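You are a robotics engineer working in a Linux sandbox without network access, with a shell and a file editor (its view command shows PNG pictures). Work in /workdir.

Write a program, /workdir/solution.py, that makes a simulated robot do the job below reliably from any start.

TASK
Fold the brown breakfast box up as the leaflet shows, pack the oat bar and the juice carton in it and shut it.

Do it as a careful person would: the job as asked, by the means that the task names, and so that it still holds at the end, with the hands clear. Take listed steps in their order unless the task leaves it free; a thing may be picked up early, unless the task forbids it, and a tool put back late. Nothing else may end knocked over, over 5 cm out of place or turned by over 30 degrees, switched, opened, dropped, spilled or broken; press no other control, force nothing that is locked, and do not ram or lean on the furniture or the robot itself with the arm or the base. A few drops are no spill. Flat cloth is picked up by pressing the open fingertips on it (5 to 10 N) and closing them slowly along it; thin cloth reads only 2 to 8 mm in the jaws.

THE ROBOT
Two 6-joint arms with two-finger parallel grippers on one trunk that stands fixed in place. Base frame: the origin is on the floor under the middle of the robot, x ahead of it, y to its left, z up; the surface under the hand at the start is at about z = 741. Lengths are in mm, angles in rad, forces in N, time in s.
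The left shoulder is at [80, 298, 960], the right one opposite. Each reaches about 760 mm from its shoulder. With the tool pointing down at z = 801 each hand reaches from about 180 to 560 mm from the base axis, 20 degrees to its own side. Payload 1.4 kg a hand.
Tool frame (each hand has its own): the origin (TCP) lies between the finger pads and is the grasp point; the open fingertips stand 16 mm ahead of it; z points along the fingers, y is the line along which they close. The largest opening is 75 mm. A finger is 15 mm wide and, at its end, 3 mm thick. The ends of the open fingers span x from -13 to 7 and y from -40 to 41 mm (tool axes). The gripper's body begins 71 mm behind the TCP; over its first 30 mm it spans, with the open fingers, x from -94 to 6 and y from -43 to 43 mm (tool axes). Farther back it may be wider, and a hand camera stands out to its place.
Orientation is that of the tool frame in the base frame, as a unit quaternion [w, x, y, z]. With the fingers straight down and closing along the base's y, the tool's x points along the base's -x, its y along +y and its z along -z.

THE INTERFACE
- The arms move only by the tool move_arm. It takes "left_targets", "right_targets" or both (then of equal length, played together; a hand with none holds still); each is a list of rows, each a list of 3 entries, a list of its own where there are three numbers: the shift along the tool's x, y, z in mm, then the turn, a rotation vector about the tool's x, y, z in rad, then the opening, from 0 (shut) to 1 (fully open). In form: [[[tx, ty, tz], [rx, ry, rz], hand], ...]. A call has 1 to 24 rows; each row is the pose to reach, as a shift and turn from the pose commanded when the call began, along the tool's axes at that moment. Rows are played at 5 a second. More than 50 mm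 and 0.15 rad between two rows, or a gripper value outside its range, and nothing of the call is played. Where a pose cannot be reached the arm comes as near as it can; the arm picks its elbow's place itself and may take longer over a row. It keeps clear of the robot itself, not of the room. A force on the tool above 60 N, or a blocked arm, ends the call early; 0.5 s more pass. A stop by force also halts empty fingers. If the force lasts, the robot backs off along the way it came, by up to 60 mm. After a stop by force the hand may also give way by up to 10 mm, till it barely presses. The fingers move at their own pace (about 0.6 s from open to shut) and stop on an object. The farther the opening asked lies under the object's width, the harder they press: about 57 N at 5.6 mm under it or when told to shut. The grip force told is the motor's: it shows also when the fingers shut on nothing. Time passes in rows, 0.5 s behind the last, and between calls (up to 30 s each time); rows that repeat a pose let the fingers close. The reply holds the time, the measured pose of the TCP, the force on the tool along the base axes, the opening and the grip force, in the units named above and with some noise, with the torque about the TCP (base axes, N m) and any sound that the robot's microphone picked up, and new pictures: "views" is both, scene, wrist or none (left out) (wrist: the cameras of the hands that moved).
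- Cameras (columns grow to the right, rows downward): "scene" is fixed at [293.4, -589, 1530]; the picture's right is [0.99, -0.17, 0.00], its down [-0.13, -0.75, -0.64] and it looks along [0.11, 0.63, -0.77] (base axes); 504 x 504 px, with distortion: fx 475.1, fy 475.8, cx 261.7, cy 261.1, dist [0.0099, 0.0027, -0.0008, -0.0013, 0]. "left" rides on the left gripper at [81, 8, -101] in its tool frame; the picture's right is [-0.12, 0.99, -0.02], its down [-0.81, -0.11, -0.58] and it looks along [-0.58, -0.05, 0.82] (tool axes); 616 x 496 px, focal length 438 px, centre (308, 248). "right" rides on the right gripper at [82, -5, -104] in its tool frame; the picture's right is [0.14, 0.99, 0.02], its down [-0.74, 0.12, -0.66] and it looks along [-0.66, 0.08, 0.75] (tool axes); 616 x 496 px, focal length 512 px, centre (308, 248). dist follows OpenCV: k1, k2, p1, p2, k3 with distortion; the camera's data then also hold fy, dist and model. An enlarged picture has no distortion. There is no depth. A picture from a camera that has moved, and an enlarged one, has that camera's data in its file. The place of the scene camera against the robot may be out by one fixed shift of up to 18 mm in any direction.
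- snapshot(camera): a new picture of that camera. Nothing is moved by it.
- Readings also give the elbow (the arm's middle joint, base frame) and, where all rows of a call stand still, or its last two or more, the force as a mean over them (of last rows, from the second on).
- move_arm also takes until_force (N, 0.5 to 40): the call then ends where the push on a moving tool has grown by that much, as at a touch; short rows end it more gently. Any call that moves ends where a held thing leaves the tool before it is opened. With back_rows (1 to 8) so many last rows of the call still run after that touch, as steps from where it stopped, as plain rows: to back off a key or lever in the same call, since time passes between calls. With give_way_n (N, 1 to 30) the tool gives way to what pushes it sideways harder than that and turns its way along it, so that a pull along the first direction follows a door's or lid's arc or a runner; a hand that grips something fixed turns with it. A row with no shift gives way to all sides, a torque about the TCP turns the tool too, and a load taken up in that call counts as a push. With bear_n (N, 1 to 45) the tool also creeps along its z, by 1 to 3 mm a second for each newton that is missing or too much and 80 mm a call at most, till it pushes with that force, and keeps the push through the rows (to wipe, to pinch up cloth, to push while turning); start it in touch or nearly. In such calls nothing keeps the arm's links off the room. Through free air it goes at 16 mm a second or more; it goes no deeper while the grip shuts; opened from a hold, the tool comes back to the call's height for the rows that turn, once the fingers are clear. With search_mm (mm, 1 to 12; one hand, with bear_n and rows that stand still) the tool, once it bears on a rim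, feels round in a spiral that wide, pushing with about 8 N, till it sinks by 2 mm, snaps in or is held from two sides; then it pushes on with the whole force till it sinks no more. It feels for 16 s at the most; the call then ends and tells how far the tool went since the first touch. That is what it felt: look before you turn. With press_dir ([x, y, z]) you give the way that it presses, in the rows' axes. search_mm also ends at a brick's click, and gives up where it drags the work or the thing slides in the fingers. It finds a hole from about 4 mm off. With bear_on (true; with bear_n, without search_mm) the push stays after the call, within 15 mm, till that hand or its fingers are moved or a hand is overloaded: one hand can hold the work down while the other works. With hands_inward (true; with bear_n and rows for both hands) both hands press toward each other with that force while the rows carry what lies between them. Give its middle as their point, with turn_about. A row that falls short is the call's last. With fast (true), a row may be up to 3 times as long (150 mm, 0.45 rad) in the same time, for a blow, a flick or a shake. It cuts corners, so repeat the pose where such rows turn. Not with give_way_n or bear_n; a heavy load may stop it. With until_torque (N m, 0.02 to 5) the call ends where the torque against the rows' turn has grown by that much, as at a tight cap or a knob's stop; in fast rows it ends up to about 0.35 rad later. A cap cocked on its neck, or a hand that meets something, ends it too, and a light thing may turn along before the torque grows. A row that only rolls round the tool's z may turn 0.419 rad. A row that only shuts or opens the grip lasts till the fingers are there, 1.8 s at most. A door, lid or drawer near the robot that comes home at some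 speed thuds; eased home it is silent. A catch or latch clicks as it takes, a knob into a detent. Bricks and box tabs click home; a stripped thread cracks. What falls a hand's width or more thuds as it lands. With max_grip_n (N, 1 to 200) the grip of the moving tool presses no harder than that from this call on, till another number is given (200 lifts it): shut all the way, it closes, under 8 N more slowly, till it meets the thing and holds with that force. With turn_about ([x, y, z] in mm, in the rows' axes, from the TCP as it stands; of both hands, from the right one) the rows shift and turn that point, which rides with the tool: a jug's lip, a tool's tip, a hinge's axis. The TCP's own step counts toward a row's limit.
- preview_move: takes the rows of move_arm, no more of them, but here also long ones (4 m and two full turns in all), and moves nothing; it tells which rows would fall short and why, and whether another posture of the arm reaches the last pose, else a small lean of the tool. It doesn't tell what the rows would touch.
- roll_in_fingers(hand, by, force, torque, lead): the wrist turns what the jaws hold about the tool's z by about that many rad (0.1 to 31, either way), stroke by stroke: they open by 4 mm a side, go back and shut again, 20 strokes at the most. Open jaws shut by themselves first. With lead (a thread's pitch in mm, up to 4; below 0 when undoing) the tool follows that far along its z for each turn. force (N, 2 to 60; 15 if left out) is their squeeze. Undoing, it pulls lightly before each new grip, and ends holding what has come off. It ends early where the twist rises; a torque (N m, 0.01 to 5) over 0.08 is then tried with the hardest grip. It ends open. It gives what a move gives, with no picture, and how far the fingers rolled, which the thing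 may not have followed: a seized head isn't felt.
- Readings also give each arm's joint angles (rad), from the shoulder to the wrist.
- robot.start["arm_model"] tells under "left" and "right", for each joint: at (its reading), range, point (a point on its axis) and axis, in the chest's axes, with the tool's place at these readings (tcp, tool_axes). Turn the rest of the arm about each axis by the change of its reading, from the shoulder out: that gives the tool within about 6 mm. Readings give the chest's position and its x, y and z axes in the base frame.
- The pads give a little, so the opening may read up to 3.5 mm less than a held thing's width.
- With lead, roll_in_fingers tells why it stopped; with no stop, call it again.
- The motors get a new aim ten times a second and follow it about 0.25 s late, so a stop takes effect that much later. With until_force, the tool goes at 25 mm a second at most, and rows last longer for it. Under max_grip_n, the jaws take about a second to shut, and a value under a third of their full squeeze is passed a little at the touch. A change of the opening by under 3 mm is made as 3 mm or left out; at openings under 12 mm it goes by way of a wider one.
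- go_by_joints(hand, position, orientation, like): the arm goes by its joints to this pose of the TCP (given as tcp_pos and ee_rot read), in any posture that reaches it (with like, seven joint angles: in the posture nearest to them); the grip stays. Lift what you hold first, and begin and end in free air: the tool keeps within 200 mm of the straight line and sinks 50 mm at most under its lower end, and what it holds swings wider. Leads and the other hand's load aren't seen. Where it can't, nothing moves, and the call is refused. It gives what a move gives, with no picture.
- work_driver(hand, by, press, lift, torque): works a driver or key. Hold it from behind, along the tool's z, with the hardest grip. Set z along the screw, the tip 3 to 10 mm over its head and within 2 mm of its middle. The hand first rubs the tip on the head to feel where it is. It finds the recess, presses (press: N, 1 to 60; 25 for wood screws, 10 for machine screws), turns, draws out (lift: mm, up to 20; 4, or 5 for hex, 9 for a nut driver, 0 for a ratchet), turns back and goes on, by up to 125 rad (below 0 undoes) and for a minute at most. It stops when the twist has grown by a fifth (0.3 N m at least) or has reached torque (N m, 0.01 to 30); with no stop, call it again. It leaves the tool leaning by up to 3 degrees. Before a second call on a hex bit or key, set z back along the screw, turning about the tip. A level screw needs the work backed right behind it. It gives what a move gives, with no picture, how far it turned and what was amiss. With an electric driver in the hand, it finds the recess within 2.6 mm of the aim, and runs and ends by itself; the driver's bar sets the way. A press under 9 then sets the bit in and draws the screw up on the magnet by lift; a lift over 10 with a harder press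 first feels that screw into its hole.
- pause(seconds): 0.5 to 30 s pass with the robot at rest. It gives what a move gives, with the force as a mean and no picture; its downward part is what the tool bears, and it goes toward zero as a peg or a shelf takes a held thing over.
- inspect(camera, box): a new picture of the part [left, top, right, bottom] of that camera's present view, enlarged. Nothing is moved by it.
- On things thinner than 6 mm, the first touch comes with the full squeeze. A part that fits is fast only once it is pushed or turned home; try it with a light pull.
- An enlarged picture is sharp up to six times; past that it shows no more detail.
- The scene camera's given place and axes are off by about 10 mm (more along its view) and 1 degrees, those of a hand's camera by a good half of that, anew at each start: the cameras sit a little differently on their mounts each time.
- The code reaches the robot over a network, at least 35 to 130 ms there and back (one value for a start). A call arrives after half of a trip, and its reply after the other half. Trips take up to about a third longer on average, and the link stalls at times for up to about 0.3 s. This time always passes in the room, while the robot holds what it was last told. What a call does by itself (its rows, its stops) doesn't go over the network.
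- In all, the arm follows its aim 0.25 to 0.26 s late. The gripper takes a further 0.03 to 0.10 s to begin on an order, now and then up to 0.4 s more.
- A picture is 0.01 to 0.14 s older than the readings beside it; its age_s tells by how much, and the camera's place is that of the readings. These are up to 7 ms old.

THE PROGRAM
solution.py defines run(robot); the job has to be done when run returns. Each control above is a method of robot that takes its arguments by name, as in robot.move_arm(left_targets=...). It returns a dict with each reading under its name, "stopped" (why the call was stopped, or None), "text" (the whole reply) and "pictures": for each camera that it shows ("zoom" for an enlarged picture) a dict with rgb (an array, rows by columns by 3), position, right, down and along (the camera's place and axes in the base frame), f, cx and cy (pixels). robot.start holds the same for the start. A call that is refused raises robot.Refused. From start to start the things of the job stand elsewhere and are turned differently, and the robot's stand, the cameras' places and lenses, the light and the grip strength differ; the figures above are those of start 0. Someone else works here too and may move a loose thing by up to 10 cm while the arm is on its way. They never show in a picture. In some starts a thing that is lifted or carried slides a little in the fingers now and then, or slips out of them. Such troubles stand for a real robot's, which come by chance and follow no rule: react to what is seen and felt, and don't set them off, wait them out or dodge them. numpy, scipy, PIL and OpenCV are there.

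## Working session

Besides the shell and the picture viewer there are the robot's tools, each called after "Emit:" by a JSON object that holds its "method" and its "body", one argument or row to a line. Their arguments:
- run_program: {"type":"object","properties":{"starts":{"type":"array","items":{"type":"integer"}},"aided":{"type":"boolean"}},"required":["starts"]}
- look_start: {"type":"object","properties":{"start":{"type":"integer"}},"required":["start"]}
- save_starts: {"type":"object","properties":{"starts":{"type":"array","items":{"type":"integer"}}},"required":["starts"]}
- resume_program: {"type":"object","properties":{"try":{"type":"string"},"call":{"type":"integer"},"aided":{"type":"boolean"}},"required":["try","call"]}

Start 0 reads:
time_s: 0.0
left_tcp_pos: [364.3, 258.1, 950.8]
left_ee_rot: [0.006, 0.003, 1.0, -0.002]
left_ft_force: [-0.5, -0.6, 0.3]
left_moment: [-0.01, 0.0, 0.0]
left_opening: 74.9
left_grip_force: 0.0
left_joint angles: [0.12, 0.293, 0.0, 1.602, 1.234, 1.569, 0.115]
left_elbow: [156.0, 288.1, 1213.0]
right_tcp_pos: [326.7, -77.4, 950.9]
right_ee_rot: [0.008, -0.008, 1.0, -0.006]
right_ft_force: [-0.8, -0.2, 0.1]
right_moment: [-0.01, -0.03, 0.01]
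right_opening: 74.9
right_grip_force: 0.1
right_joint angles: [0.632, 0.426, 0.0, 1.419, 1.292, 1.59, 0.616]
right_elbow: [164.1, -224.0, 1199.9]
chest position: [0.2, -0.1, 959.8]
chest axes: [[1.0, -0.0001, 0.0], [0.0001, 1.0, 0.0], [0.0, 0.0, 1.0]]
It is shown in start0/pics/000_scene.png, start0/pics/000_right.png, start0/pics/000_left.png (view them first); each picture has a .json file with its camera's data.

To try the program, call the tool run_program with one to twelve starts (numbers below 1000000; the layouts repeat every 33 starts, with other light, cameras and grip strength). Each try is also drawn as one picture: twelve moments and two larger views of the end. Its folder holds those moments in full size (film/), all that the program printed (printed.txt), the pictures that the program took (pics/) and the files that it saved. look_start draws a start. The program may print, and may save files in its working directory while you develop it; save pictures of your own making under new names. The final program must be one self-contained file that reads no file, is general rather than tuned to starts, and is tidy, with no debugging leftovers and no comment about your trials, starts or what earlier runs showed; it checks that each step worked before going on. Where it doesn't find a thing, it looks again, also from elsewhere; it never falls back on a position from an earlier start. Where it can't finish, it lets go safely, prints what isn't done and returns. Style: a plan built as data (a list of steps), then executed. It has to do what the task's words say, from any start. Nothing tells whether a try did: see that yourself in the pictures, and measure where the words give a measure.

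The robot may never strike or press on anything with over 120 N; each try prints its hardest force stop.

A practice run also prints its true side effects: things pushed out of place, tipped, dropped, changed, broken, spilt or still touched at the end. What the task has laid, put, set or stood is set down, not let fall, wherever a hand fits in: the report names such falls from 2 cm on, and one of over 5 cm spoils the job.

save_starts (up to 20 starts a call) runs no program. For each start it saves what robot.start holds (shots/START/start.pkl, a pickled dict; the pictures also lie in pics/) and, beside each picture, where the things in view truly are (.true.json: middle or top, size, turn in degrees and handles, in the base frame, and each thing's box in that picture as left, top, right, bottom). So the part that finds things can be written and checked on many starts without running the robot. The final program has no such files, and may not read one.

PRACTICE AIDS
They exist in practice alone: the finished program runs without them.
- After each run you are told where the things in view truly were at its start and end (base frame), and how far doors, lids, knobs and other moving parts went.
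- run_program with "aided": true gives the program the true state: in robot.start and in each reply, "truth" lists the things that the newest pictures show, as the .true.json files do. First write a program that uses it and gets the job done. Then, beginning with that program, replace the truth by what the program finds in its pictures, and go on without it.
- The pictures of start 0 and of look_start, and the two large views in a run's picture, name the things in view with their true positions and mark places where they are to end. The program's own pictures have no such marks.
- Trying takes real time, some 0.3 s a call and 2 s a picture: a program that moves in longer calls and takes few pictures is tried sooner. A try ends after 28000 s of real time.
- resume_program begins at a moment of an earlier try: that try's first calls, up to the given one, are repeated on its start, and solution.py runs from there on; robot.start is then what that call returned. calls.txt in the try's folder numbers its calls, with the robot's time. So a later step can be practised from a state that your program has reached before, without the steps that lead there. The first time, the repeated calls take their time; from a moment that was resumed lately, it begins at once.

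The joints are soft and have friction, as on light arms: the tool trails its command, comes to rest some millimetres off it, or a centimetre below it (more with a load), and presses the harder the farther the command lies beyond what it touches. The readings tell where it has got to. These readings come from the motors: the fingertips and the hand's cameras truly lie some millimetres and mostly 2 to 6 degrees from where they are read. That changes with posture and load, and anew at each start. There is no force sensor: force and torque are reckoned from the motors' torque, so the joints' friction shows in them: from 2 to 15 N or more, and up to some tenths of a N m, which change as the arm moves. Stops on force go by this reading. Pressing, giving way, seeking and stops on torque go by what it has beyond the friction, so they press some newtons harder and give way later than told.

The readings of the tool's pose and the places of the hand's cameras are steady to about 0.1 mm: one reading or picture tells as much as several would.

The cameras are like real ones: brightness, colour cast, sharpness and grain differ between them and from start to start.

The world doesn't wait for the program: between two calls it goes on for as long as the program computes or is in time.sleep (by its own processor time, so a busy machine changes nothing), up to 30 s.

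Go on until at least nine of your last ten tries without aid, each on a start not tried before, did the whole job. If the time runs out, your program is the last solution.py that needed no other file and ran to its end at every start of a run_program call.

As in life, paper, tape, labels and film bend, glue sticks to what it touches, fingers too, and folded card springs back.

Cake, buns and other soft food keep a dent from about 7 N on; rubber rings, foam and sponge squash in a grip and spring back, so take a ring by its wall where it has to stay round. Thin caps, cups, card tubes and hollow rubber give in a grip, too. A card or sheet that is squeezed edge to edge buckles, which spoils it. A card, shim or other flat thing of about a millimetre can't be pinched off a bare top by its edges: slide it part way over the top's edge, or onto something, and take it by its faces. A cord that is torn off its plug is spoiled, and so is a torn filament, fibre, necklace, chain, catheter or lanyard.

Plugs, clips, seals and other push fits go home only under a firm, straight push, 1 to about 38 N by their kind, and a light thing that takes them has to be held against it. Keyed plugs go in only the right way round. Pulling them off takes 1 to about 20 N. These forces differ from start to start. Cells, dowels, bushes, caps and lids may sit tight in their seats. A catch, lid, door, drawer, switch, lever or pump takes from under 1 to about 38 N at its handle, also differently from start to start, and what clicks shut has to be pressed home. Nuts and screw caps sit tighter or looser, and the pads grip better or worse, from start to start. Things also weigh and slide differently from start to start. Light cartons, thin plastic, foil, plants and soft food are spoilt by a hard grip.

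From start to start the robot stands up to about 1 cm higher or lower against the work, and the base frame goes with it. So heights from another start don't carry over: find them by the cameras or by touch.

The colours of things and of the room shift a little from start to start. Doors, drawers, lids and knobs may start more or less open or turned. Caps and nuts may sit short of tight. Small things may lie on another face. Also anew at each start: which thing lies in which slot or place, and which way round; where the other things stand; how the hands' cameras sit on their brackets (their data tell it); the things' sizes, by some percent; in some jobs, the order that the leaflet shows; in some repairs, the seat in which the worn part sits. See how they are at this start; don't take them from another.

```bash
cd /workdir; ls -laR . | head -50; cat start0/pics/*.json; nproc; free -g; python3 -V
```

```text
.:
total 16
drwxr-xr-x  4 agent agent 4096 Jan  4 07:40 .
drwxr-xr-x 22 root  root  4096 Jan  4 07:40 ..
drwxr-xr-x  2 agent agent 4096 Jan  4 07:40 pics
drwxr-xr-x  3 agent agent 4096 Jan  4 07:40 start0

./pics:
total 8
drwxr-xr-x 2 agent agent 4096 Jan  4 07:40 .
drwxr-xr-x 4 agent agent 4096 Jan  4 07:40 ..

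./start0:
total 12
drwxr-xr-x 3 agent agent 4096 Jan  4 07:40 .
drwxr-xr-x 4 agent agent 4096 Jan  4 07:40 ..
drwxr-xr-x 2 agent agent 4096 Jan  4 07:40 pics

./start0/pics:
total 1060
drwxr-xr-x 2 agent agent   4096 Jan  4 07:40 .
drwxr-xr-x 3 agent agent   4096 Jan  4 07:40 ..
-rw-r--r-- 1 agent agent    194 Jan  1  1970 000_left.json
-rw-r--r-- 1 agent agent 336329 Jan  1  1970 000_left.png
-rw-r--r-- 1 agent agent    197 Jan  1  1970 000_right.json
-rw-r--r-- 1 agent agent 324665 Jan  1  1970 000_right.png
-rw-r--r-- 1 agent agent    275 Jan  1  1970 000_scene.json
-rw-r--r-- 1 agent agent 396532 Jan  1  1970 000_scene.png
{"position": [282.2, 266.9, 1050.8], "right": [0.1244, 0.992, 0.0212], "down": [0.8009, -0.113, 0.588], "along": [0.5857, -0.0562, -0.8085], "f": 438.0, "cx": 308.0, "cy": 248.0, "age_s": 0.027}{"position": [242.0, -83.3, 1055.6], "right": [-0.1534, 0.9877, -0.0304], "down": [0.7288, 0.1338, 0.6715], "along": [0.6674, 0.0808, -0.7403], "f": 512.3, "cx": 308.0, "cy": 248.0, "age_s": 0.025}{"position": [293.4, -589.0, 1530.0], "right": [0.9855, -0.1696, 0.0], "down": [-0.1299, -0.7548, -0.6429], "along": [0.109, 0.6336, -0.7659], "f": 475.1, "cx": 261.7, "cy": 261.1, "fy": 475.8, "dist": [0.0099, 0.0027, -0.0008, -0.0013, 0], "model": "radial", "age_s": 0.029}2
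               total        used        free      shared  buff/cache   available
Mem:               3           0           3           0           0           3
Swap:              0           0           0
Python 3.13.15
```

View /workdir/start0/pics/000_scene.png

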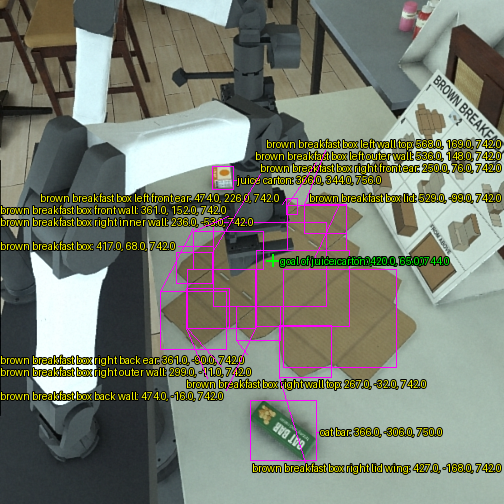

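View /workdir/start0/pics/000_right.png

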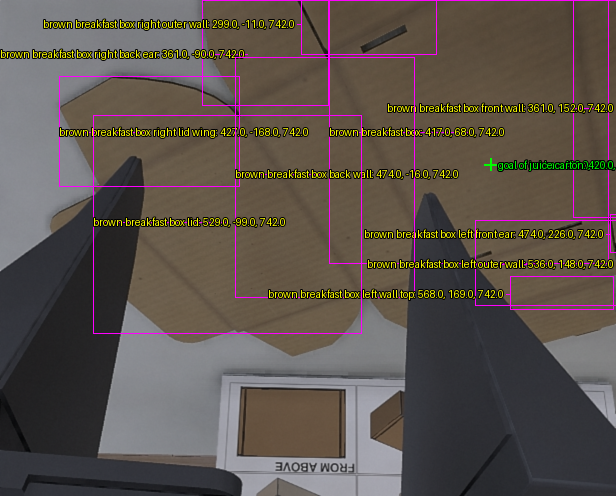

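View /workdir/start0/pics/000_left.png

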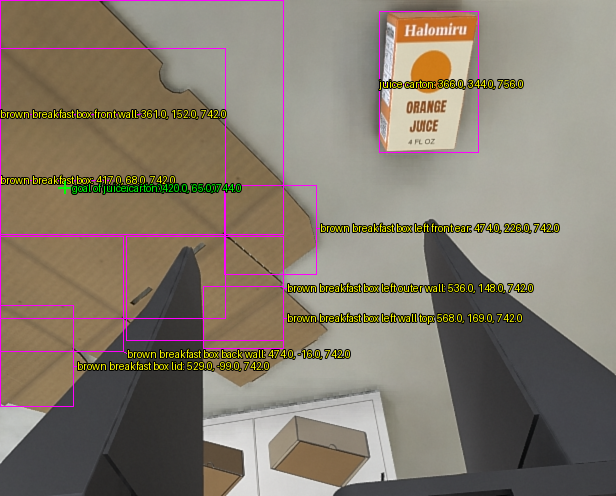

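Emit:
{"method": "save_starts", "body": {
  "starts": [0,1,2,3,4,5,6,7,8,9,10,11,12,13,14,15,16,17,18,19]
}}

```text
shots/0: start.pkl, pics/000_scene.true.json, pics/000_right.true.json, pics/000_left.true.json
shots/1: start.pkl, pics/000_scene.true.json, pics/000_right.true.json, pics/000_left.true.json
shots/2: start.pkl, pics/000_scene.true.json, pics/000_right.true.json, pics/000_left.true.json
shots/3: start.pkl, pics/000_scene.true.json, pics/000_right.true.json, pics/000_left.true.json
shots/4: start.pkl, pics/000_scene.true.json, pics/000_right.true.json, pics/000_left.true.json
shots/5: start.pkl, pics/000_scene.true.json, pics/000_right.true.json, pics/000_left.true.json
shots/6: start.pkl, pics/000_scene.true.json, pics/000_right.true.json, pics/000_left.true.json
shots/7: start.pkl, pics/000_scene.true.json, pics/000_right.true.json, pics/000_left.true.json
shots/8: start.pkl, pics/000_scene.true.json, pics/000_right.true.json, pics/000_left.true.json
shots/9: start.pkl, pics/000_scene.true.json, pics/000_right.true.json, pics/000_left.true.json
shots/10: start.pkl, pics/000_scene.true.json, pics/000_right.true.json, pics/000_left.true.json
shots/11: start.pkl, pics/000_scene.true.json, pics/000_right.true.json, pics/000_left.true.json
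shots/12: start.pkl, pics/000_scene.true.json, pics/000_right.true.json, pics/000_left.true.json
shots/13: start.pkl, pics/000_scene.true.json, pics/000_right.true.json, pics/000_left.true.json
shots/14: start.pkl, pics/000_scene.true.json, pics/000_right.true.json, pics/000_left.true.json
shots/15: start.pkl, pics/000_scene.true.json, pics/000_right.true.json, pics/000_left.true.json
shots/16: start.pkl, pics/000_scene.true.json, pics/000_right.true.json, pics/000_left.true.json
shots/17: start.pkl, pics/000_scene.true.json, pics/000_right.true.json, pics/000_left.true.json
shots/18: start.pkl, pics/000_scene.true.json, pics/000_right.true.json, pics/000_left.true.json
shots/19: start.pkl, pics/000_scene.true.json, pics/000_right.true.json, pics/000_left.true.json
```

```bash
cd /workdir; ls -R shots/0; cat shots/0/pics/000_scene.true.json; echo; python3 -c "
import pickle
d=pickle.load(open('shots/0/start.pkl','rb'))
for k,v in d.items():
    if k=='pictures':
        for c,p in v.items(): print(c,{a:(b if a!='rgb' else b.shape) for a,b in p.items()})
    else: print(k,':',v)
"; pip list 2>/dev/null
```

```text
shots/0:
pics
start.pkl

shots/0/pics:
000_left.json
000_left.png
000_left.true.json
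000_right.json
000_right.png
000_right.true.json
000_scene.json
000_scene.png
000_scene.true.json
{"time_s": 0.0, "things": [{"name": "brown breakfast box", "centre": [417.0, 68.0, 742.0], "size": [216.0, 133.0, 3.0], "yaw": -146.0, "tilt": 0, "foot_top_z": [741.0, 744.0], "box": [213, 222, 326, 306]}, {"name": "oat bar", "centre": [366.0, -306.0, 750.0], "size": [111.0, 38.0, 19.0], "yaw": 132.0, "tilt": 0, "foot_top_z": [741.0, 760.0], "box": [250, 400, 316, 460]}, {"name": "brown breakfast box inside", "top": [420.0, 65.0, 744.0], "size": [172.0, 106.0], "yaw": -146.0}, {"name": "juice carton", "centre": [366.0, 344.0, 756.0], "size": [48.0, 82.0, 30.0], "yaw": 84.0, "tilt": 0, "foot_top_z": [741.0, 771.0], "box": [212, 166, 233, 189]}, {"name": "brown breakfast box right back ear", "centre": [361.0, -90.0, 742.0], "handles": [[338.0, -100.0, 742.0]], "moves": "turns", "axis": [-0.56, 0.83, 0.0], "pivot": [387.0, -75.0, 742.0], "now": 0.0, "shut_open": [90.0, 0.0], "box": [236, 306, 280, 340]}, {"name": "brown breakfast box right outer wall", "centre": [299.0, -11.0, 742.0], "moves": "turns", "axis": [-0.56, 0.83, 0.0], "pivot": [327.0, 8.0, 742.0], "now": 0.0, "shut_open": [90.0, 0.0], "box": [187, 269, 255, 328]}, {"name": "brown breakfast box right wall top", "centre": [267.0, -32.0, 742.0], "moves": "turns", "axis": [-0.56, 0.83, 0.0], "pivot": [270.0, -30.0, 742.0], "now": 0.0, "shut_open": [90.0, 0.0], "box": [186, 288, 229, 328]}, {"name": "brown breakfast box right inner wall", "centre": [236.0, -53.0, 742.0], "handles": [[214.0, -68.0, 742.0]], "moves": "turns", "axis": [-0.56, 0.83, 0.0], "pivot": [264.0, -34.0, 742.0], "now": 0.0, "shut_open": [90.0, 0.0], "box": [160, 291, 226, 349]}, {"name": "brown breakfast box front wall", "centre": [361.0, 152.0, 742.0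], "moves": "turns", "axis": [0.83, 0.56, 0.0], "pivot": [380.0, 123.0, 742.0], "now": 0.0, "shut_open": [90.0, 0.0], "box": [193, 231, 263, 269]}, {"name": "brown breakfast box left front ear", "centre": [474.0, 226.0, 742.0], "handles": [[497.0, 236.0, 742.0]], "moves": "turns", "axis": [0.56, -0.83, 0.0], "pivot": [448.0, 211.0, 742.0], "now": -0.0, "shut_open": [90.0, 0.0], "box": [286, 198, 297, 214]}, {"name": "brown breakfast box right lid wing", "centre": [427.0, -168.0, 742.0], "handles": [[413.0, -194.0, 742.0]], "moves": "turns", "axis": [-0.56, 0.83, 0.0], "pivot": [447.0, -151.0, 742.0], "now": 0.0, "shut_open": [90.0, 0.0], "box": [279, 325, 331, 377]}, {"name": "brown breakfast box back wall", "centre": [474.0, -16.0, 742.0], "moves": "turns", "axis": [-0.83, -0.56, 0.0], "pivot": [454.0, 13.0, 742.0], "now": -0.0, "shut_open": [90.0, 0.0], "box": [256, 250, 349, 326]}, {"name": "brown breakfast box right front ear", "centre": [250.0, 76.0, 742.0], "handles": [[232.0, 59.0, 742.0]], "moves": "turns", "axis": [-0.56, 0.83, 0.0], "pivot": [274.0, 94.0, 742.0], "now": -0.0, "shut_open": [90.0, 0.0], "box": [176, 252, 212, 283]}, {"name": "brown breakfast box left outer wall", "centre": [536.0, 148.0, 742.0], "moves": "turns", "axis": [0.56, -0.83, 0.0], "pivot": [507.0, 128.0, 742.0], "now": 0.0, "shut_open": [90.0, 0.0], "box": [287, 205, 346, 250]}, {"name": "brown breakfast box lid", "centre": [529.0, -99.0, 742.0], "moves": "turns", "axis": [-0.83, -0.56, 0.0], "pivot": [493.0, -45.0, 742.0], "now": 0.0, "shut_open": [90.0, 0.0], "box": [283, 269, 396, 367]}, {"name": "brown breakfast box left wall top", "centre": [568.0, 169.0, 742.0], "moves": "turns", "axis": [0.56, -0.83, 0.0], "pivot": [565.0, 167.0, 742.0], "now": 0.0, "shut_open": [90.0, 0.0], "box":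 [304, 204, 346, 233]}]}
stopped : None
text : time_s: 0.0
left_tcp_pos: [364.3, 258.1, 950.8]
left_ee_rot: [0.006, 0.003, 1.0, -0.002]
left_ft_force: [-0.5, -0.6, 0.3]
left_moment: [-0.01, 0.0, 0.0]
left_opening: 74.9
left_grip_force: 0.0
left_joint angles: [0.12, 0.293, 0.0, 1.602, 1.234, 1.569, 0.115]
left_elbow: [156.0, 288.1, 1213.0]
right_tcp_pos: [326.7, -77.4, 950.9]
right_ee_rot: [0.008, -0.008, 1.0, -0.006]
right_ft_force: [-0.8, -0.2, 0.1]
right_moment: [-0.01, -0.03, 0.01]
right_opening: 74.9
right_grip_force: 0.1
right_joint angles: [0.632, 0.426, 0.0, 1.419, 1.292, 1.59, 0.616]
right_elbow: [164.1, -224.0, 1199.9]
chest position: [0.2, -0.1, 959.8]
chest axes: [[1.0, -0.0001, 0.0], [0.0001, 1.0, 0.0], [0.0, 0.0, 1.0]]
time_s : 0.0
left_tcp_pos : [364.3, 258.1, 950.8]
left_ee_rot : [0.006, 0.003, 1.0, -0.002]
left_ft_force : [-0.5, -0.6, 0.3]
left_moment : [-0.01, 0.0, 0.0]
left_opening : 74.9
left_grip_force : 0.0
left_joint angles : [0.12, 0.293, 0.0, 1.602, 1.234, 1.569, 0.115]
left_elbow : [156.0, 288.1, 1213.0]
right_tcp_pos : [326.7, -77.4, 950.9]
right_ee_rot : [0.008, -0.008, 1.0, -0.006]
right_ft_force : [-0.8, -0.2, 0.1]
right_moment : [-0.01, -0.03, 0.01]
right_opening : 74.9
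right_grip_force : 0.1
right_joint angles : [0.632, 0.426, 0.0, 1.419, 1.292, 1.59, 0.616]
right_elbow : [164.1, -224.0, 1199.9]
chest position : [0.2, -0.1, 959.8]
chest axes : [[1.0, -0.0001, 0.0], [0.0001, 1.0, 0.0], [0.0, 0.0, 1.0]]
scene {'position': array([ 293.4, -589. , 1530. ]), 'right': array([ 0.9855, -0.1696,  0.    ]), 'down': array([-0.1299, -0.7548, -0.6429]), 'along': array([ 0.109 ,  0.6336, -0.7659]), 'f': 475.1, 'cx': 261.7, 'cy': 261.1, 'fy': 475.8, 'dist': array([ 0.0099,  0.0027, -0.0008, -0.0013,  0.    ]), 'model': 'radial', 'age_s': 0.029, 'rgb': (504, 504, 3)}
right {'position': array([ 242. ,  -83.3, 1055.6]), 'right': array([-0.1534,  0.9877, -0.0304]), 'down': array([0.7288, 0.1338, 0.6715]), 'along': array([ 0.6674,  0.0808, -0.7403]), 'f': 512.3, 'cx': 308.0, 'cy': 248.0, 'age_s': 0.025, 'rgb': (496, 616, 3)}
left {'position': array([ 282.2,  266.9, 1050.8]), 'right': array([0.1244, 0.992 , 0.0212]), 'down': array([ 0.8009, -0.113 ,  0.588 ]), 'along': array([ 0.5857, -0.0562, -0.8085]), 'f': 438.0, 'cx': 308.0, 'cy': 248.0, 'age_s': 0.027, 'rgb': (496, 616, 3)}
arm_model : {'left': {'at': [0.11956, 0.29269, 0.0, 1.60204, 1.23377, 1.56957, 0.11502], 'range': [[-2.58309, 3.01942], [-1.53589, 2.05949], [0.0, 0.0], [0.03491, 3.05433], [-1.53589, 1.53589], [0.03491, 3.10669], [-2.05949, 2.05949]], 'point': [[60.0, 300.0, -40.9], [79.9, 297.6, 0.0], [79.9, 297.6, 0.0], [155.5, 288.5, 252.8], [405.1, 258.5, 231.7], [445.2, 253.7, 158.2], [406.5, 258.3, 122.4]], 'axis': [[0.0, 0.0, -1.0], [0.1193, 0.9929, 0.0], [0.0, 0.0, 0.0], [0.1193, 0.9929, 0.0], [0.1193, 0.9929, 0.0], [0.9928, -0.1193, 0.0131], [-0.0128, 0.0028, 0.9999]], 'slides': [False, False, False, False, False, False, False], 'tcp': [364.2, 258.2, -9.2], 'tool_axes': [[-0.9999, 0.0045,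 -0.0128], [0.0046, 1.0, -0.0027], [0.0128, -0.0028, -0.9999]]}, 'right': {'at': [0.63181, 0.42638, 0.0, 1.41878, 1.29119, 1.58999, 0.61523], 'range': [[-2.58309, 3.01942], [-1.53589, 2.05949], [0.0, 0.0], [0.03491, 3.05433], [-1.53589, 1.53589], [0.03491, 3.10669], [-2.05949, 2.05949]], 'point': [[60.0, -300.0, -40.9], [76.1, -288.2, 0.0], [76.1, -288.2, 0.0], [164.2, -223.7, 240.4], [367.6, -74.8, 231.8], [399.9, -51.3, 158.0], [368.5, -75.0, 122.5]], 'axis': [[0.0, 0.0, 1.0], [-0.5906, 0.807, 0.0], [0.0, 0.0, 0.0], [-0.5906, 0.807, 0.0], [-0.5906, 0.807, 0.0], [-0.807, -0.5906, -0.0054], [0.0157, -0.0124, -0.9998]], 'slides': [False, False, False, False, False, False, False], 'tcp': [326.6, -77.4, -9.2], 'tool_axes': [[-0.9997, -0.0165, -0.0155], [-0.0164, 0.9998, -0.0126], [0.0157, -0.0124, -0.9998]]}}
```

View /workdir/w/m.png

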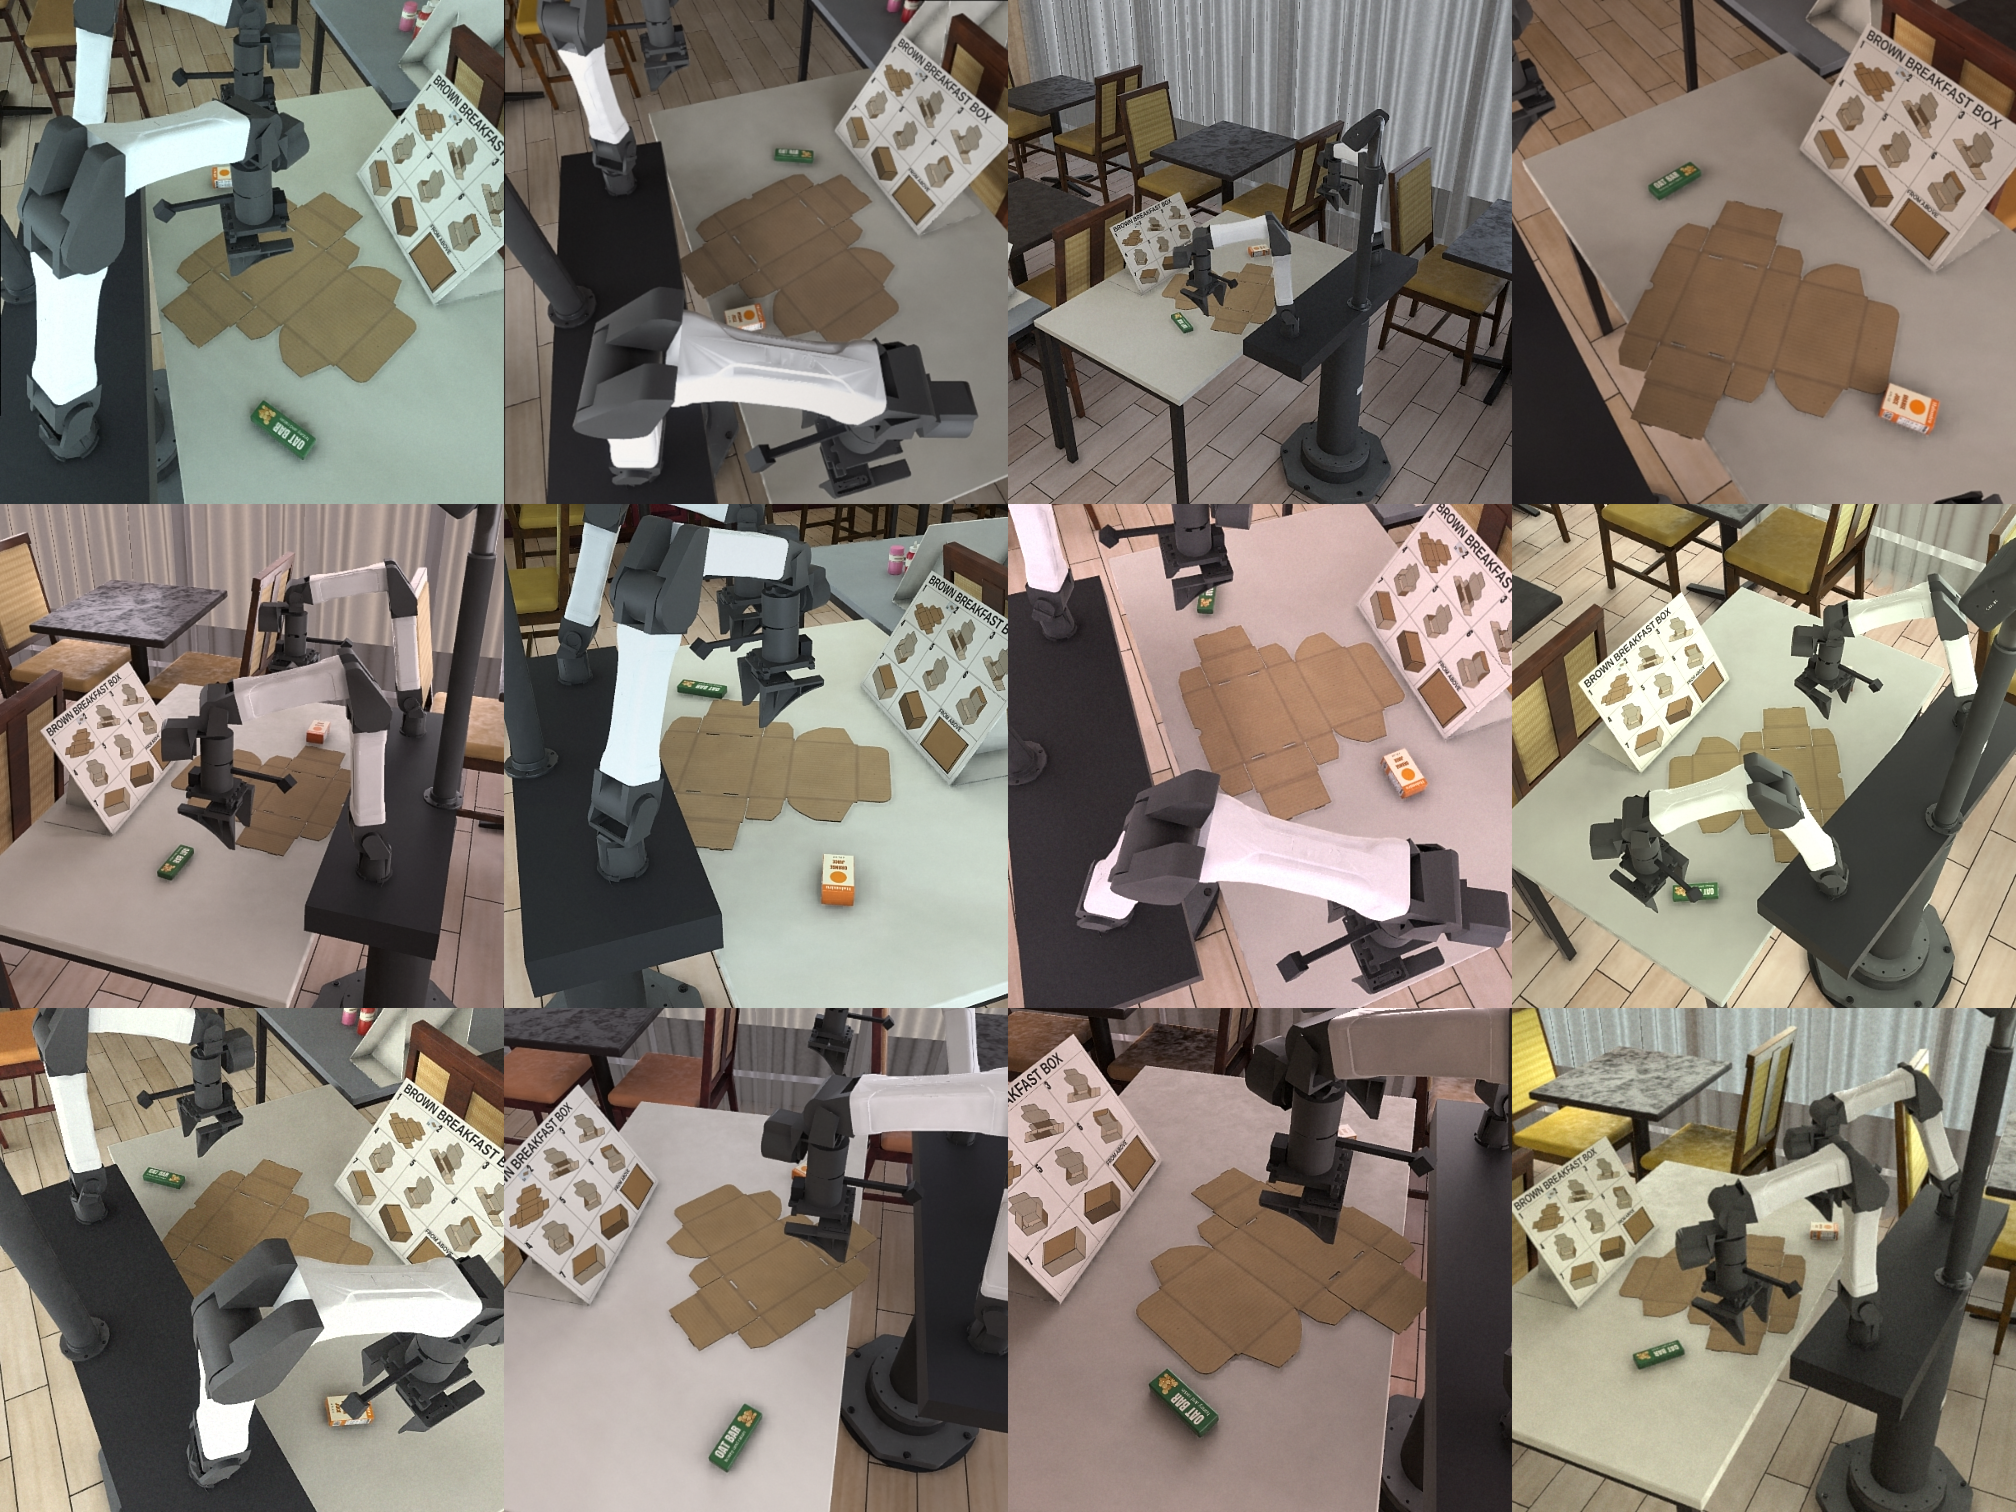

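```bash
cd /workdir; cat > solution.py <<'E'
import numpy as np
def run(robot):
    print([a for a in dir(robot) if not a.startswith('_')])
    r=robot.inspect(camera='scene',box=[270,10,504,280])
    print(r['text'])
    for cx,cy in [(362,80),(412,110),(462,150),(325,150),(375,150),(430,180),(370,185),(430,230)]:
        r=robot.inspect(camera='scene',box=[cx-42,cy-42,cx+42,cy+42])
    r=robot.inspect(camera='scene',box=[90,170,410,460])
    print({k:v for k,v in r.items() if k!='pictures'})
    print({k:v for k,v in r['pictures']['zoom'].items() if k!='rgb'})
E
```

```text
(no output)
```

Emit:
{"method": "run_program", "body": {
  "starts": [3],
  "aided": true
}}

```text
start 3: the program ran to its end; ended at 1 s after 10 calls; force stops 0; side effects: none; picture: runs/002_start3/film.png
truly, at the start (base frame, mm): brown breakfast box middle [419.0, 154.0, 743.0], turned -139.0 degrees; oat bar middle [500.0, 467.0, 750.0], turned 9.0 degrees; brown breakfast box inside top [421.0, 151.0, 744.0], turned -139.0 degrees; juice carton middle [577.0, -194.0, 758.0], turned -145.0 degrees; brown breakfast box left front ear middle [455.0, 318.0, 743.0], turned to -0.0 degrees (shut 90.0, open 0.0); brown breakfast box front wall middle [353.0, 230.0, 743.0], turned to 0.0 degrees (shut 90.0, open 0.0); brown breakfast box right lid wing middle [458.0, -79.0, 743.0], turned to 0.0 degrees (shut 90.0, open 0.0); brown breakfast box right front ear middle [251.0, 140.0, 743.0], turned to -0.0 degrees (shut 90.0, open 0.0); brown breakfast box right back ear middle [382.0, -10.0, 743.0], turned to 0.0 degrees (shut 90.0, open 0.0)
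truly, at the end (base frame, mm): brown breakfast box middle [419.0, 154.0, 743.0], turned -139.0 degrees; oat bar middle [500.0, 467.0, 750.0], turned 9.0 degrees; brown breakfast box inside top [421.0, 151.0, 744.0], turned -139.0 degrees; juice carton middle [577.0, -194.0, 758.0], turned -145.0 degrees; brown breakfast box left front ear middle [455.0, 318.0, 743.0], turned to -0.0 degrees (shut 90.0, open 0.0); brown breakfast box front wall middle [353.0, 230.0, 743.0], turned to 0.0 degrees (shut 90.0, open 0.0); brown breakfast box right lid wing middle [458.0, -79.0, 743.0], turned to 0.0 degrees (shut 90.0, open 0.0); brown breakfast box right front ear middle [251.0, 140.0, 743.0], turned to -0.0 degrees (shut 90.0, open 0.0); brown breakfast box right back ear middle [382.0, -10.0, 743.0], turned to 0.0 degrees (shut 90.0, open 0.0)
truly, parts that move: brown breakfast box left front ear turns from 90 (shut) to 0 (open) degrees: -0 at the start, -0 to -0 on the way, -0 at the end; brown breakfast box front wall turns from 90 (shut) to 0 (open) degrees: 0 at the start, 0 to 0 on the way, 0 at the end; brown breakfast box right lid wing turns from 90 (shut) to 0 (open) degrees: 0 at the start, 0 to 0 on the way, 0 at the end; brown breakfast box right front ear turns from 90 (shut) to 0 (open) degrees: -0 at the start, -0 to -0 on the way, -0 at the end; brown breakfast box right back ear turns from 90 (shut) to 0 (open) degrees: 0 at the start, 0 to 0 on the way, 0 at the end
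['Refused', 'start']
1.85 times; it has an f, cx and cy of its own
{'stopped': None, 'text': '1.56 times; it has an f, cx and cy of its own', '1.56 times; it has an f, cx and cy of its own': '', 'truth': [{'name': 'brown breakfast box', 'centre': [419.0, 154.0, 743.0], 'size': [216.0, 133.0, 3.0], 'yaw': -139.0, 'tilt': 0, 'foot_top_z': [741.0, 744.0]}, {'name': 'oat bar', 'centre': [500.0, 467.0, 750.0], 'size': [115.0, 40.0, 18.0], 'yaw': 9.0, 'tilt': 0, 'foot_top_z': [741.0, 759.0]}, {'name': 'brown breakfast box inside', 'top': [421.0, 151.0, 744.0], 'size': [172.0, 106.0], 'yaw': -139.0}, {'name': 'juice carton', 'centre': [577.0, -194.0, 758.0], 'size': [49.0, 83.0, 32.0], 'yaw': -145.0, 'tilt': 0, 'foot_top_z': [741.0, 774.0]}, {'name': 'brown breakfast box left front ear', 'centre': [455.0, 318.0, 743.0], 'handles': [[476.0, 331.0, 743.0]], 'moves': 'turns', 'axis': [0.66, -0.76, 0.0], 'pivot': [431.0, 299.0, 743.0], 'now': -0.0, 'shut_open': [90.0, 0.0]}, {'name': 'brown breakfast box front wall', 'centre': [353.0, 230.0, 743.0], 'moves': 'turns', 'axis': [0.76, 0.66, 0.0], 'pivot': [375.0, 204.0, 743.0], 'now': 0.0, 'shut_open': [90.0, 0.0]}, {'name': 'brown breakfast box right lid wing', 'centre': [458.0, -79.0, 743.0], 'handles': [[447.0, -107.0, 743.0]], 'moves': 'turns', 'axis': [-0.66, 0.76, 0.0], 'pivot': [476.0, -60.0, 743.0], 'now': 0.0, 'shut_open': [90.0, 0.0]}, {'name': 'brown breakfast box right front ear', 'centre': [251.0, 140.0, 743.0], 'handles': [[236.0, 121.0, 743.0]], 'moves': 'turns', 'axis': [-0.66, 0.76, 0.0], 'pivot': [273.0, 162.0, 743.0], 'now': -0.0, 'shut_open': [90.0, 0.0]}, {'name': 'brown breakfast box right back ear', 'centre': [382.0, -10.0, 743.0], 'handles': [[361.0, -23.0, 743.0]], 'moves': 'turns', 'axis': [-0.66, 0.76, 0.0],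 'pivot': [406.0, 8.0, 743.0], 'now': 0.0, 'shut_open': [90.0, 0.0]}]}
{'position': array([ 144.1, -381.4, 1675.8]), 'right': array([ 0.8429, -0.538 ,  0.    ]), 'down': array([-0.4249, -0.6657, -0.6135]), 'along': array([ 0.3301,  0.5171, -0.7897]), 'f': 936.6, 'cx': 231.2, 'cy': 159.3, 'age_s': 0.066}
```

```bash
cd /workdir; ls -R runs/002_start3 | head -70; cat runs/002_start3/calls.txt; cat > w/cat.py <<'E'
import sys,numpy as np
from PIL import Image, ImageDraw
import os
cols=int(sys.argv[1]); fs=sys.argv[2:]
sc=float(os.environ.get('S',1))
ims=[Image.open(f).convert('RGB') for f in fs]
ims=[i.resize((int(i.width*sc),int(i.height*sc)),Image.LANCZOS) if sc!=1 else i for i in ims]
w=max(i.width for i in ims);h=max(i.height for i in ims)
rows=(len(ims)+cols-1)//cols
M=Image.new('RGB',(w*cols,h*rows))
for k,i in enumerate(ims):
    ImageDraw.Draw(i).text((2,2),os.path.basename(fs[k])[:-4],fill=(255,255,0))
    M.paste(i,((k%cols)*w,(k//cols)*h))
M.save('/workdir/w/m.png')
E
python3 w/cat.py 3 $(ls runs/002_start3/pics/*zoom.png | head -9)
```

```text
runs/002_start3:
calls.txt
film
film.png
pics
printed.txt
solution.py

runs/002_start3/film:
00_0s.png
01_0s.png
02_0s.png
03_0s.png
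04_0s.png
05_0s.png
06_1s.png
07_1s.png
08_1s.png
09_1s.png
10_1s.png
11_1s.png

runs/002_start3/pics:
000_left.json
000_left.png
000_right.json
000_right.png
000_scene.json
000_scene.png
001_zoom.json
001_zoom.png
002_zoom.json
002_zoom.png
003_zoom.json
003_zoom.png
004_zoom.json
004_zoom.png
005_zoom.json
005_zoom.png
006_zoom.json
006_zoom.png
007_zoom.json
007_zoom.png
008_zoom.json
008_zoom.png
009_zoom.json
009_zoom.png
010_zoom.json
010_zoom.png
1 0.1 s inspect
2 0.2 s inspect
3 0.3 s inspect
4 0.5 s inspect
5 0.6 s inspect
6 0.7 s inspect
7 0.8 s inspect
8 0.9 s inspect
9 1.1 s inspect
10 1.2 s inspect
```

View /workdir/w/m.png

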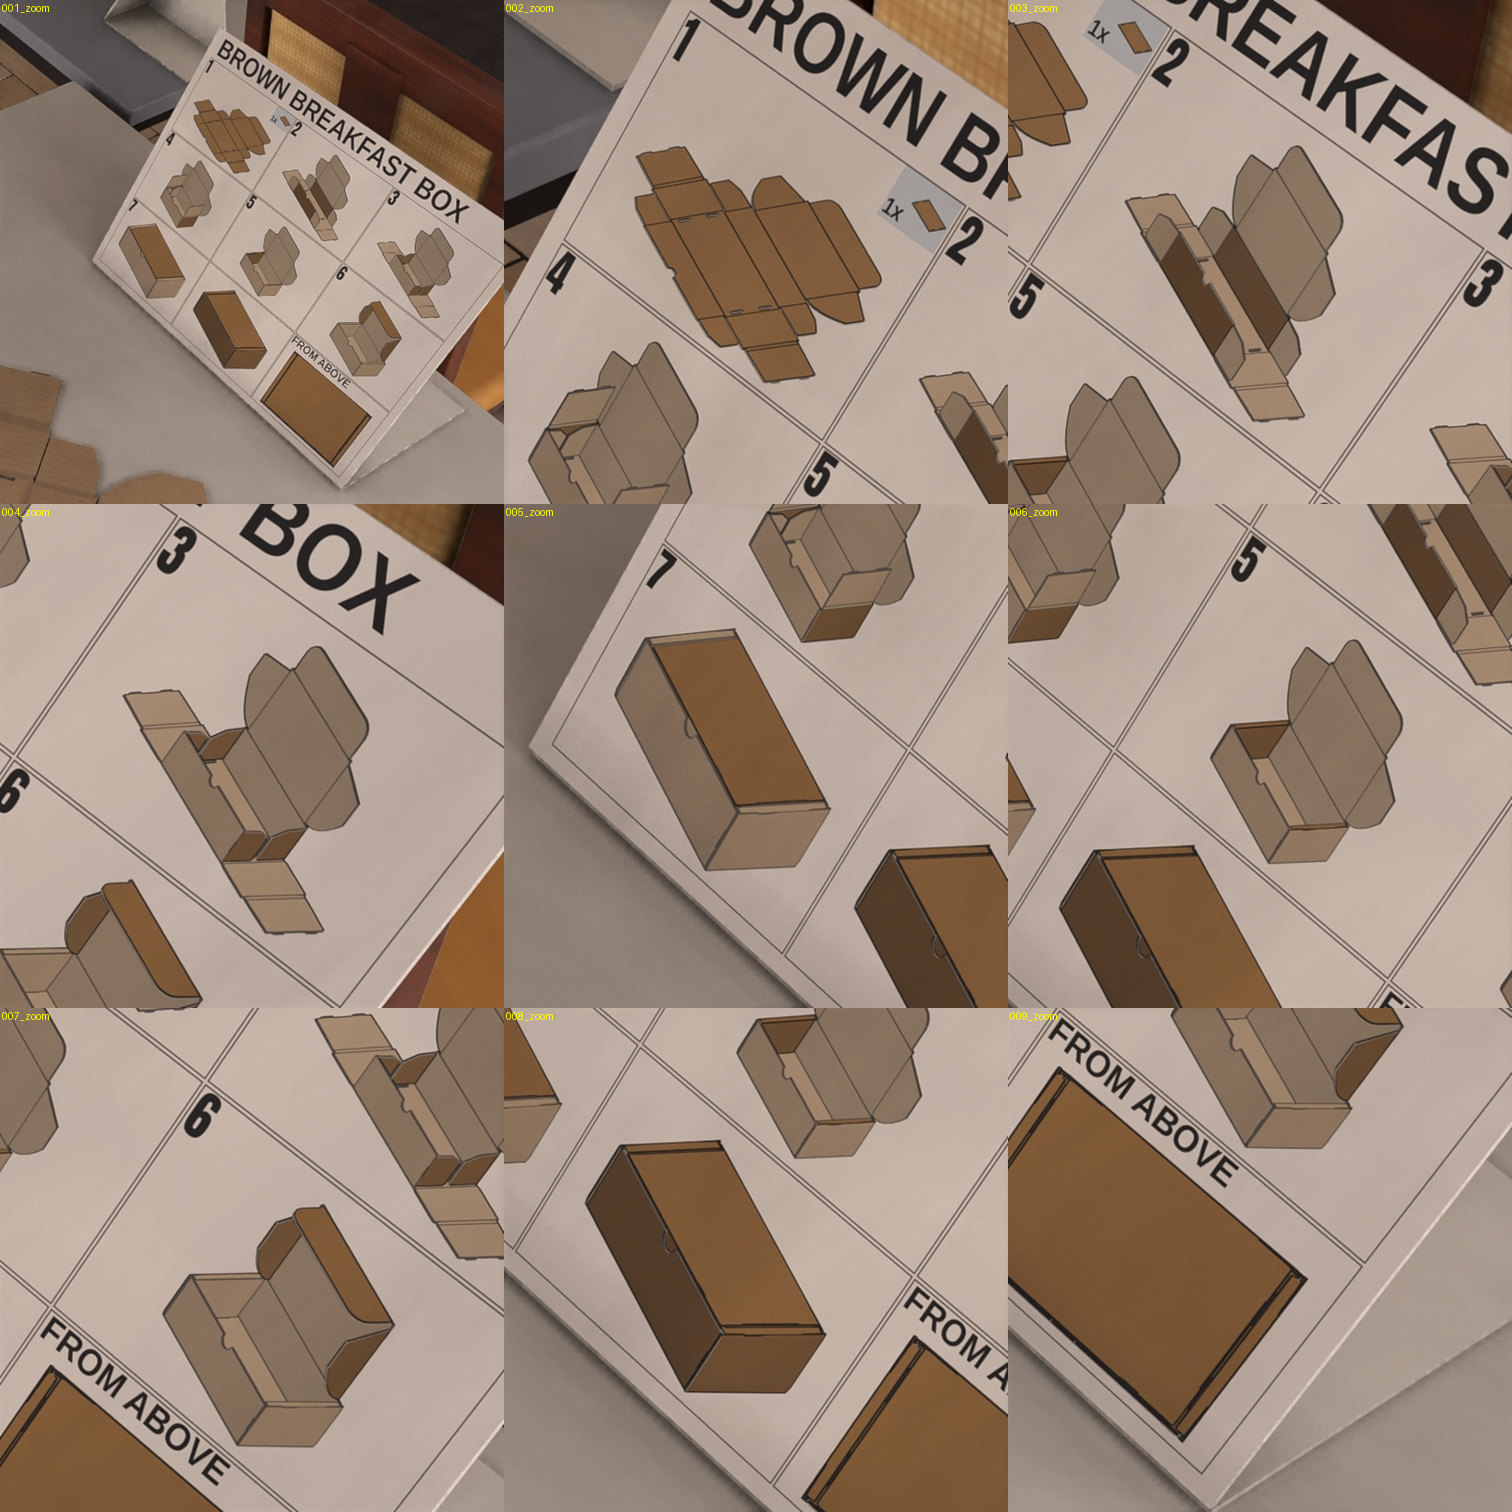

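```bash
cd /workdir; python3 - <<'E'
import json,pickle,numpy as np,collections
A=collections.defaultdict(lambda:collections.defaultdict(list))
for i in range(20):
    T={}
    for c in ['scene','left','right']:
        for t in json.load(open(f'/workdir/shots/{i}/pics/000_{c}.true.json'))['things']: T[t['name']]=t
    b=T['brown breakfast box'];a=np.radians(b['yaw']);R=np.array([[np.cos(a),-np.sin(a),0],[np.sin(a),np.cos(a),0],[0,0,1]]);c=np.array(b['centre'])
    for n,t in T.items():
        if 'pivot' in t:
            A[n]['c'].append(R.T@(t['centre']-c));A[n]['p'].append(R.T@(t['pivot']-c));A[n]['a'].append(R.T@t['axis']);A[n]['now'].append([t['now']]+t['shut_open'])
            if 'handles' in t:A[n]['h'].append(R.T@(t['handles'][0]-c))
    print(i,[ (R.T@(T[n]['centre']-c)).round()[:2] for n in ['oat bar','juice carton'] if n in T], (R.T@(T['brown breakfast box inside']['top']-c)).round() if 'brown breakfast box inside' in T else '')
np.set_printoptions(suppress=True,precision=1)
for n in sorted(A):
    print(n[20:],len(A[n]['c']),{k:np.mean(v,0) for k,v in A[n].items()}, np.std(A[n]['p'],0))
E
python3 - <<'E'
import json,numpy as np,cv2
p=json.load(open('/workdir/runs/002_start3/pics/010_zoom.json'));im=cv2.imread('/workdir/runs/002_start3/pics/010_zoom.png')
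a=np.radians(-139);R=np.array([[np.cos(a),-np.sin(a),0],[np.sin(a),np.cos(a),0],[0,0,1]]);c=np.array([419,154,744])
s=2
X,Y=np.meshgrid(np.arange(-300,300,1/s),np.arange(380,-180,-1/s))
P=np.stack([X,Y,0*X],-1)@R.T+c-p['position']
z=P@p['along'];u=P@p['right']/z*p['f']+p['cx'];v=P@p['down']/z*p['f']+p['cy']
cv2.imwrite('/workdir/w/m.png',cv2.remap(im,u.astype('f'),v.astype('f'),cv2.INTER_CUBIC))
E
```

```text
0 [array([251., 282.]), array([-112., -257.])] [-1.  4.  2.]
1 [array([-186., -183.]), array([208., 161.])] [-0.  4.  2.]
2 [array([-248.,  176.]), array([353.,  31.])] [1. 4. 1.]
3 [array([-266., -183.]), array([109., 366.])] [0. 4. 1.]
4 [array([-371.,  149.]), array([322.,  47.])] [-0.  4.  1.]
5 [array([-285.,  -95.]), array([314., 238.])] [0. 4. 1.]
6 [array([-371.,   19.]), array([256., 217.])] [0. 4. 1.]
7 [array([-320.,  258.])] [-0.  4.  2.]
8 [array([ -44., -255.]), array([301., 420.])] [-0.  4.  2.]
9 [array([-293., -243.]), array([278., 222.])] [0. 4. 1.]
10 [array([-102.,  376.]), array([ 156., -284.])] [-0.  4.  2.]
11 [array([-295.,  159.]), array([ 284., -170.])] [0. 4. 2.]
12 [array([344.,  -8.]), array([-343., -130.])] [0. 4. 2.]
13 [array([-394.,   82.]), array([391.,  78.])] [0. 4. 1.]
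14 [array([-334.,  166.]), array([ 318., -116.])] [-0.  4.  1.]
15 [array([-359.,  -91.]), array([247., 114.])] [0. 4. 1.]
16 [array([-355.,   30.]), array([287., 154.])] [0. 4. 1.]
17 [array([-364.,    2.]), array([265., 145.])] [-0.  4.  2.]
18 [array([-335., -141.]), array([404., 178.])] [-1.  4.  2.]
19 [array([-277.,  160.]), array([ 410., -113.])] [0. 4. 2.]
back wall 16 {'c': array([ -0.2, 101.4,   0. ]), 'p': array([-0.1, 66.6,  0. ]), 'a': array([1., 0., 0.]), 'now': array([ 0., 90.,  0.])} [0.5 0.3 0. ]
front wall 17 {'c': array([  -0. , -100.6,    0. ]), 'p': array([  0. , -66.4,   0. ]), 'a': array([-1., -0.,  0.]), 'now': array([ 0., 90.,  0.])} [0.6 0.3 0. ]
left back ear 16 {'c': array([-135.1,   99.9,    0. ]), 'p': array([-104.9,  101.9,    0. ]), 'a': array([-0.,  1.,  0.]), 'now': array([ 0., 90.,  0.]), 'h': array([-159.3,   96. ,    0. ])} [0.6 0.6 0. ]
left front ear 19 {'c': array([-135. ,  -99.3,    0. ]), 'p': array([-104.9, -101.5,    0. ]), 'a': array([-0.,  1.,  0.]), 'now': array([ 0., 90.,  0.]), 'h': array([-159.5,  -95.5,    0. ])} [0.7 0.5 0. ]
left inner wall 15 {'c': array([-218. ,    0.4,    0. ]), 'p': array([-184.1,    0.4,    0. ]), 'a': array([-0.,  1.,  0.]), 'now': array([ 0., 90.,  0.]), 'h': array([-244.4,    0.2,    0. ])} [0.3 1.1 0. ]
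left lid wing 7 {'c': array([-122.6,  201.7,    0. ]), 'p': array([-96.5, 199. ,   0. ]), 'a': array([0., 1., 0.]), 'now': array([ 0., 90.,  0.]), 'h': array([-148.7,  215.6,    0. ])} [1.1 0.6 0. ]
left outer wall 17 {'c': array([-143. ,    0.2,    0. ]), 'p': array([-108.3,    0.1,    0. ]), 'a': array([-0.,  1.,  0.]), 'now': array([ 0., 90.,  0.])} [0.4 0.7 0. ]
left wall top 16 {'c': array([-180.8,    0.4,    0. ]), 'p': array([-177.4,    0.4,    0. ]), 'a': array([-0.,  1.,  0.]), 'now': array([ 0., 90.,  0.])} [0.5 0.8 0. ]
lid 8 {'c': array([ -0.3, 200.7,   0. ]), 'p': array([ -0.4, 135.8,   0. ]), 'a': array([1., 0., 0.]), 'now': array([ 0., 90.,  0.])} [0.7 0.3 0. ]
right back ear 13 {'c': array([135.2,  99.7,   0. ]), 'p': array([105. , 101.7,   0. ]), 'a': array([ 0., -1.,  0.]), 'now': array([ 0., 90.,  0.]), 'h': array([159.6,  95.7,   0. ])} [0.5 0.6 0. ]
right front ear 18 {'c': array([134.9, -99.6,   0. ]), 'p': array([ 104.8, -101.7,    0. ]), 'a': array([-0., -1.,  0.]), 'now': array([ 0., 90.,  0.]), 'h': array([159.3, -95.6,   0. ])} [0.7 0.7 0. ]
right inner wall 14 {'c': array([218.2,   0. ,   0. ]), 'p': array([184. ,  -0.1,   0. ]), 'a': array([ 0., -1.,  0.]), 'now': array([ 0., 90.,  0.]), 'h': array([244.5,  -0. ,   0. ])} [0.3 1.4 0. ]
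right lid wing 7 {'c': array([123.2, 201.6,   0. ]), 'p': array([ 97.2, 198.9,   0. ]), 'a': array([-0., -1.,  0.]), 'now': array([ 0., 90.,  0.]), 'h': array([149.2, 215.3,   0. ])} [0.9 0.5 0. ]
right outer wall 17 {'c': array([142.9,   0. ,   0. ]), 'p': array([108.3,   0. ,   0. ]), 'a': array([ 0., -1.,  0.]), 'now': array([ 0., 90.,  0.])} [0.4 0.8 0. ]
right wall top 13 {'c': array([180.7,  -0.1,   0. ]), 'p': array([177.3,  -0.1,   0. ]), 'a': array([-0., -1.,  0.]), 'now': array([ 0., 90.,  0.])} [0.4 1.2 0. ]
tuck flap 2 {'c': array([ -0.5, 296.7,   0. ]), 'p': array([ -0.2, 265.3,   0. ]), 'a': array([1., 0., 0.]), 'now': array([ 0., 90.,  0.]), 'h': array([ -0.7, 319.3,   0. ])} [0.6 0.2 0. ]
```

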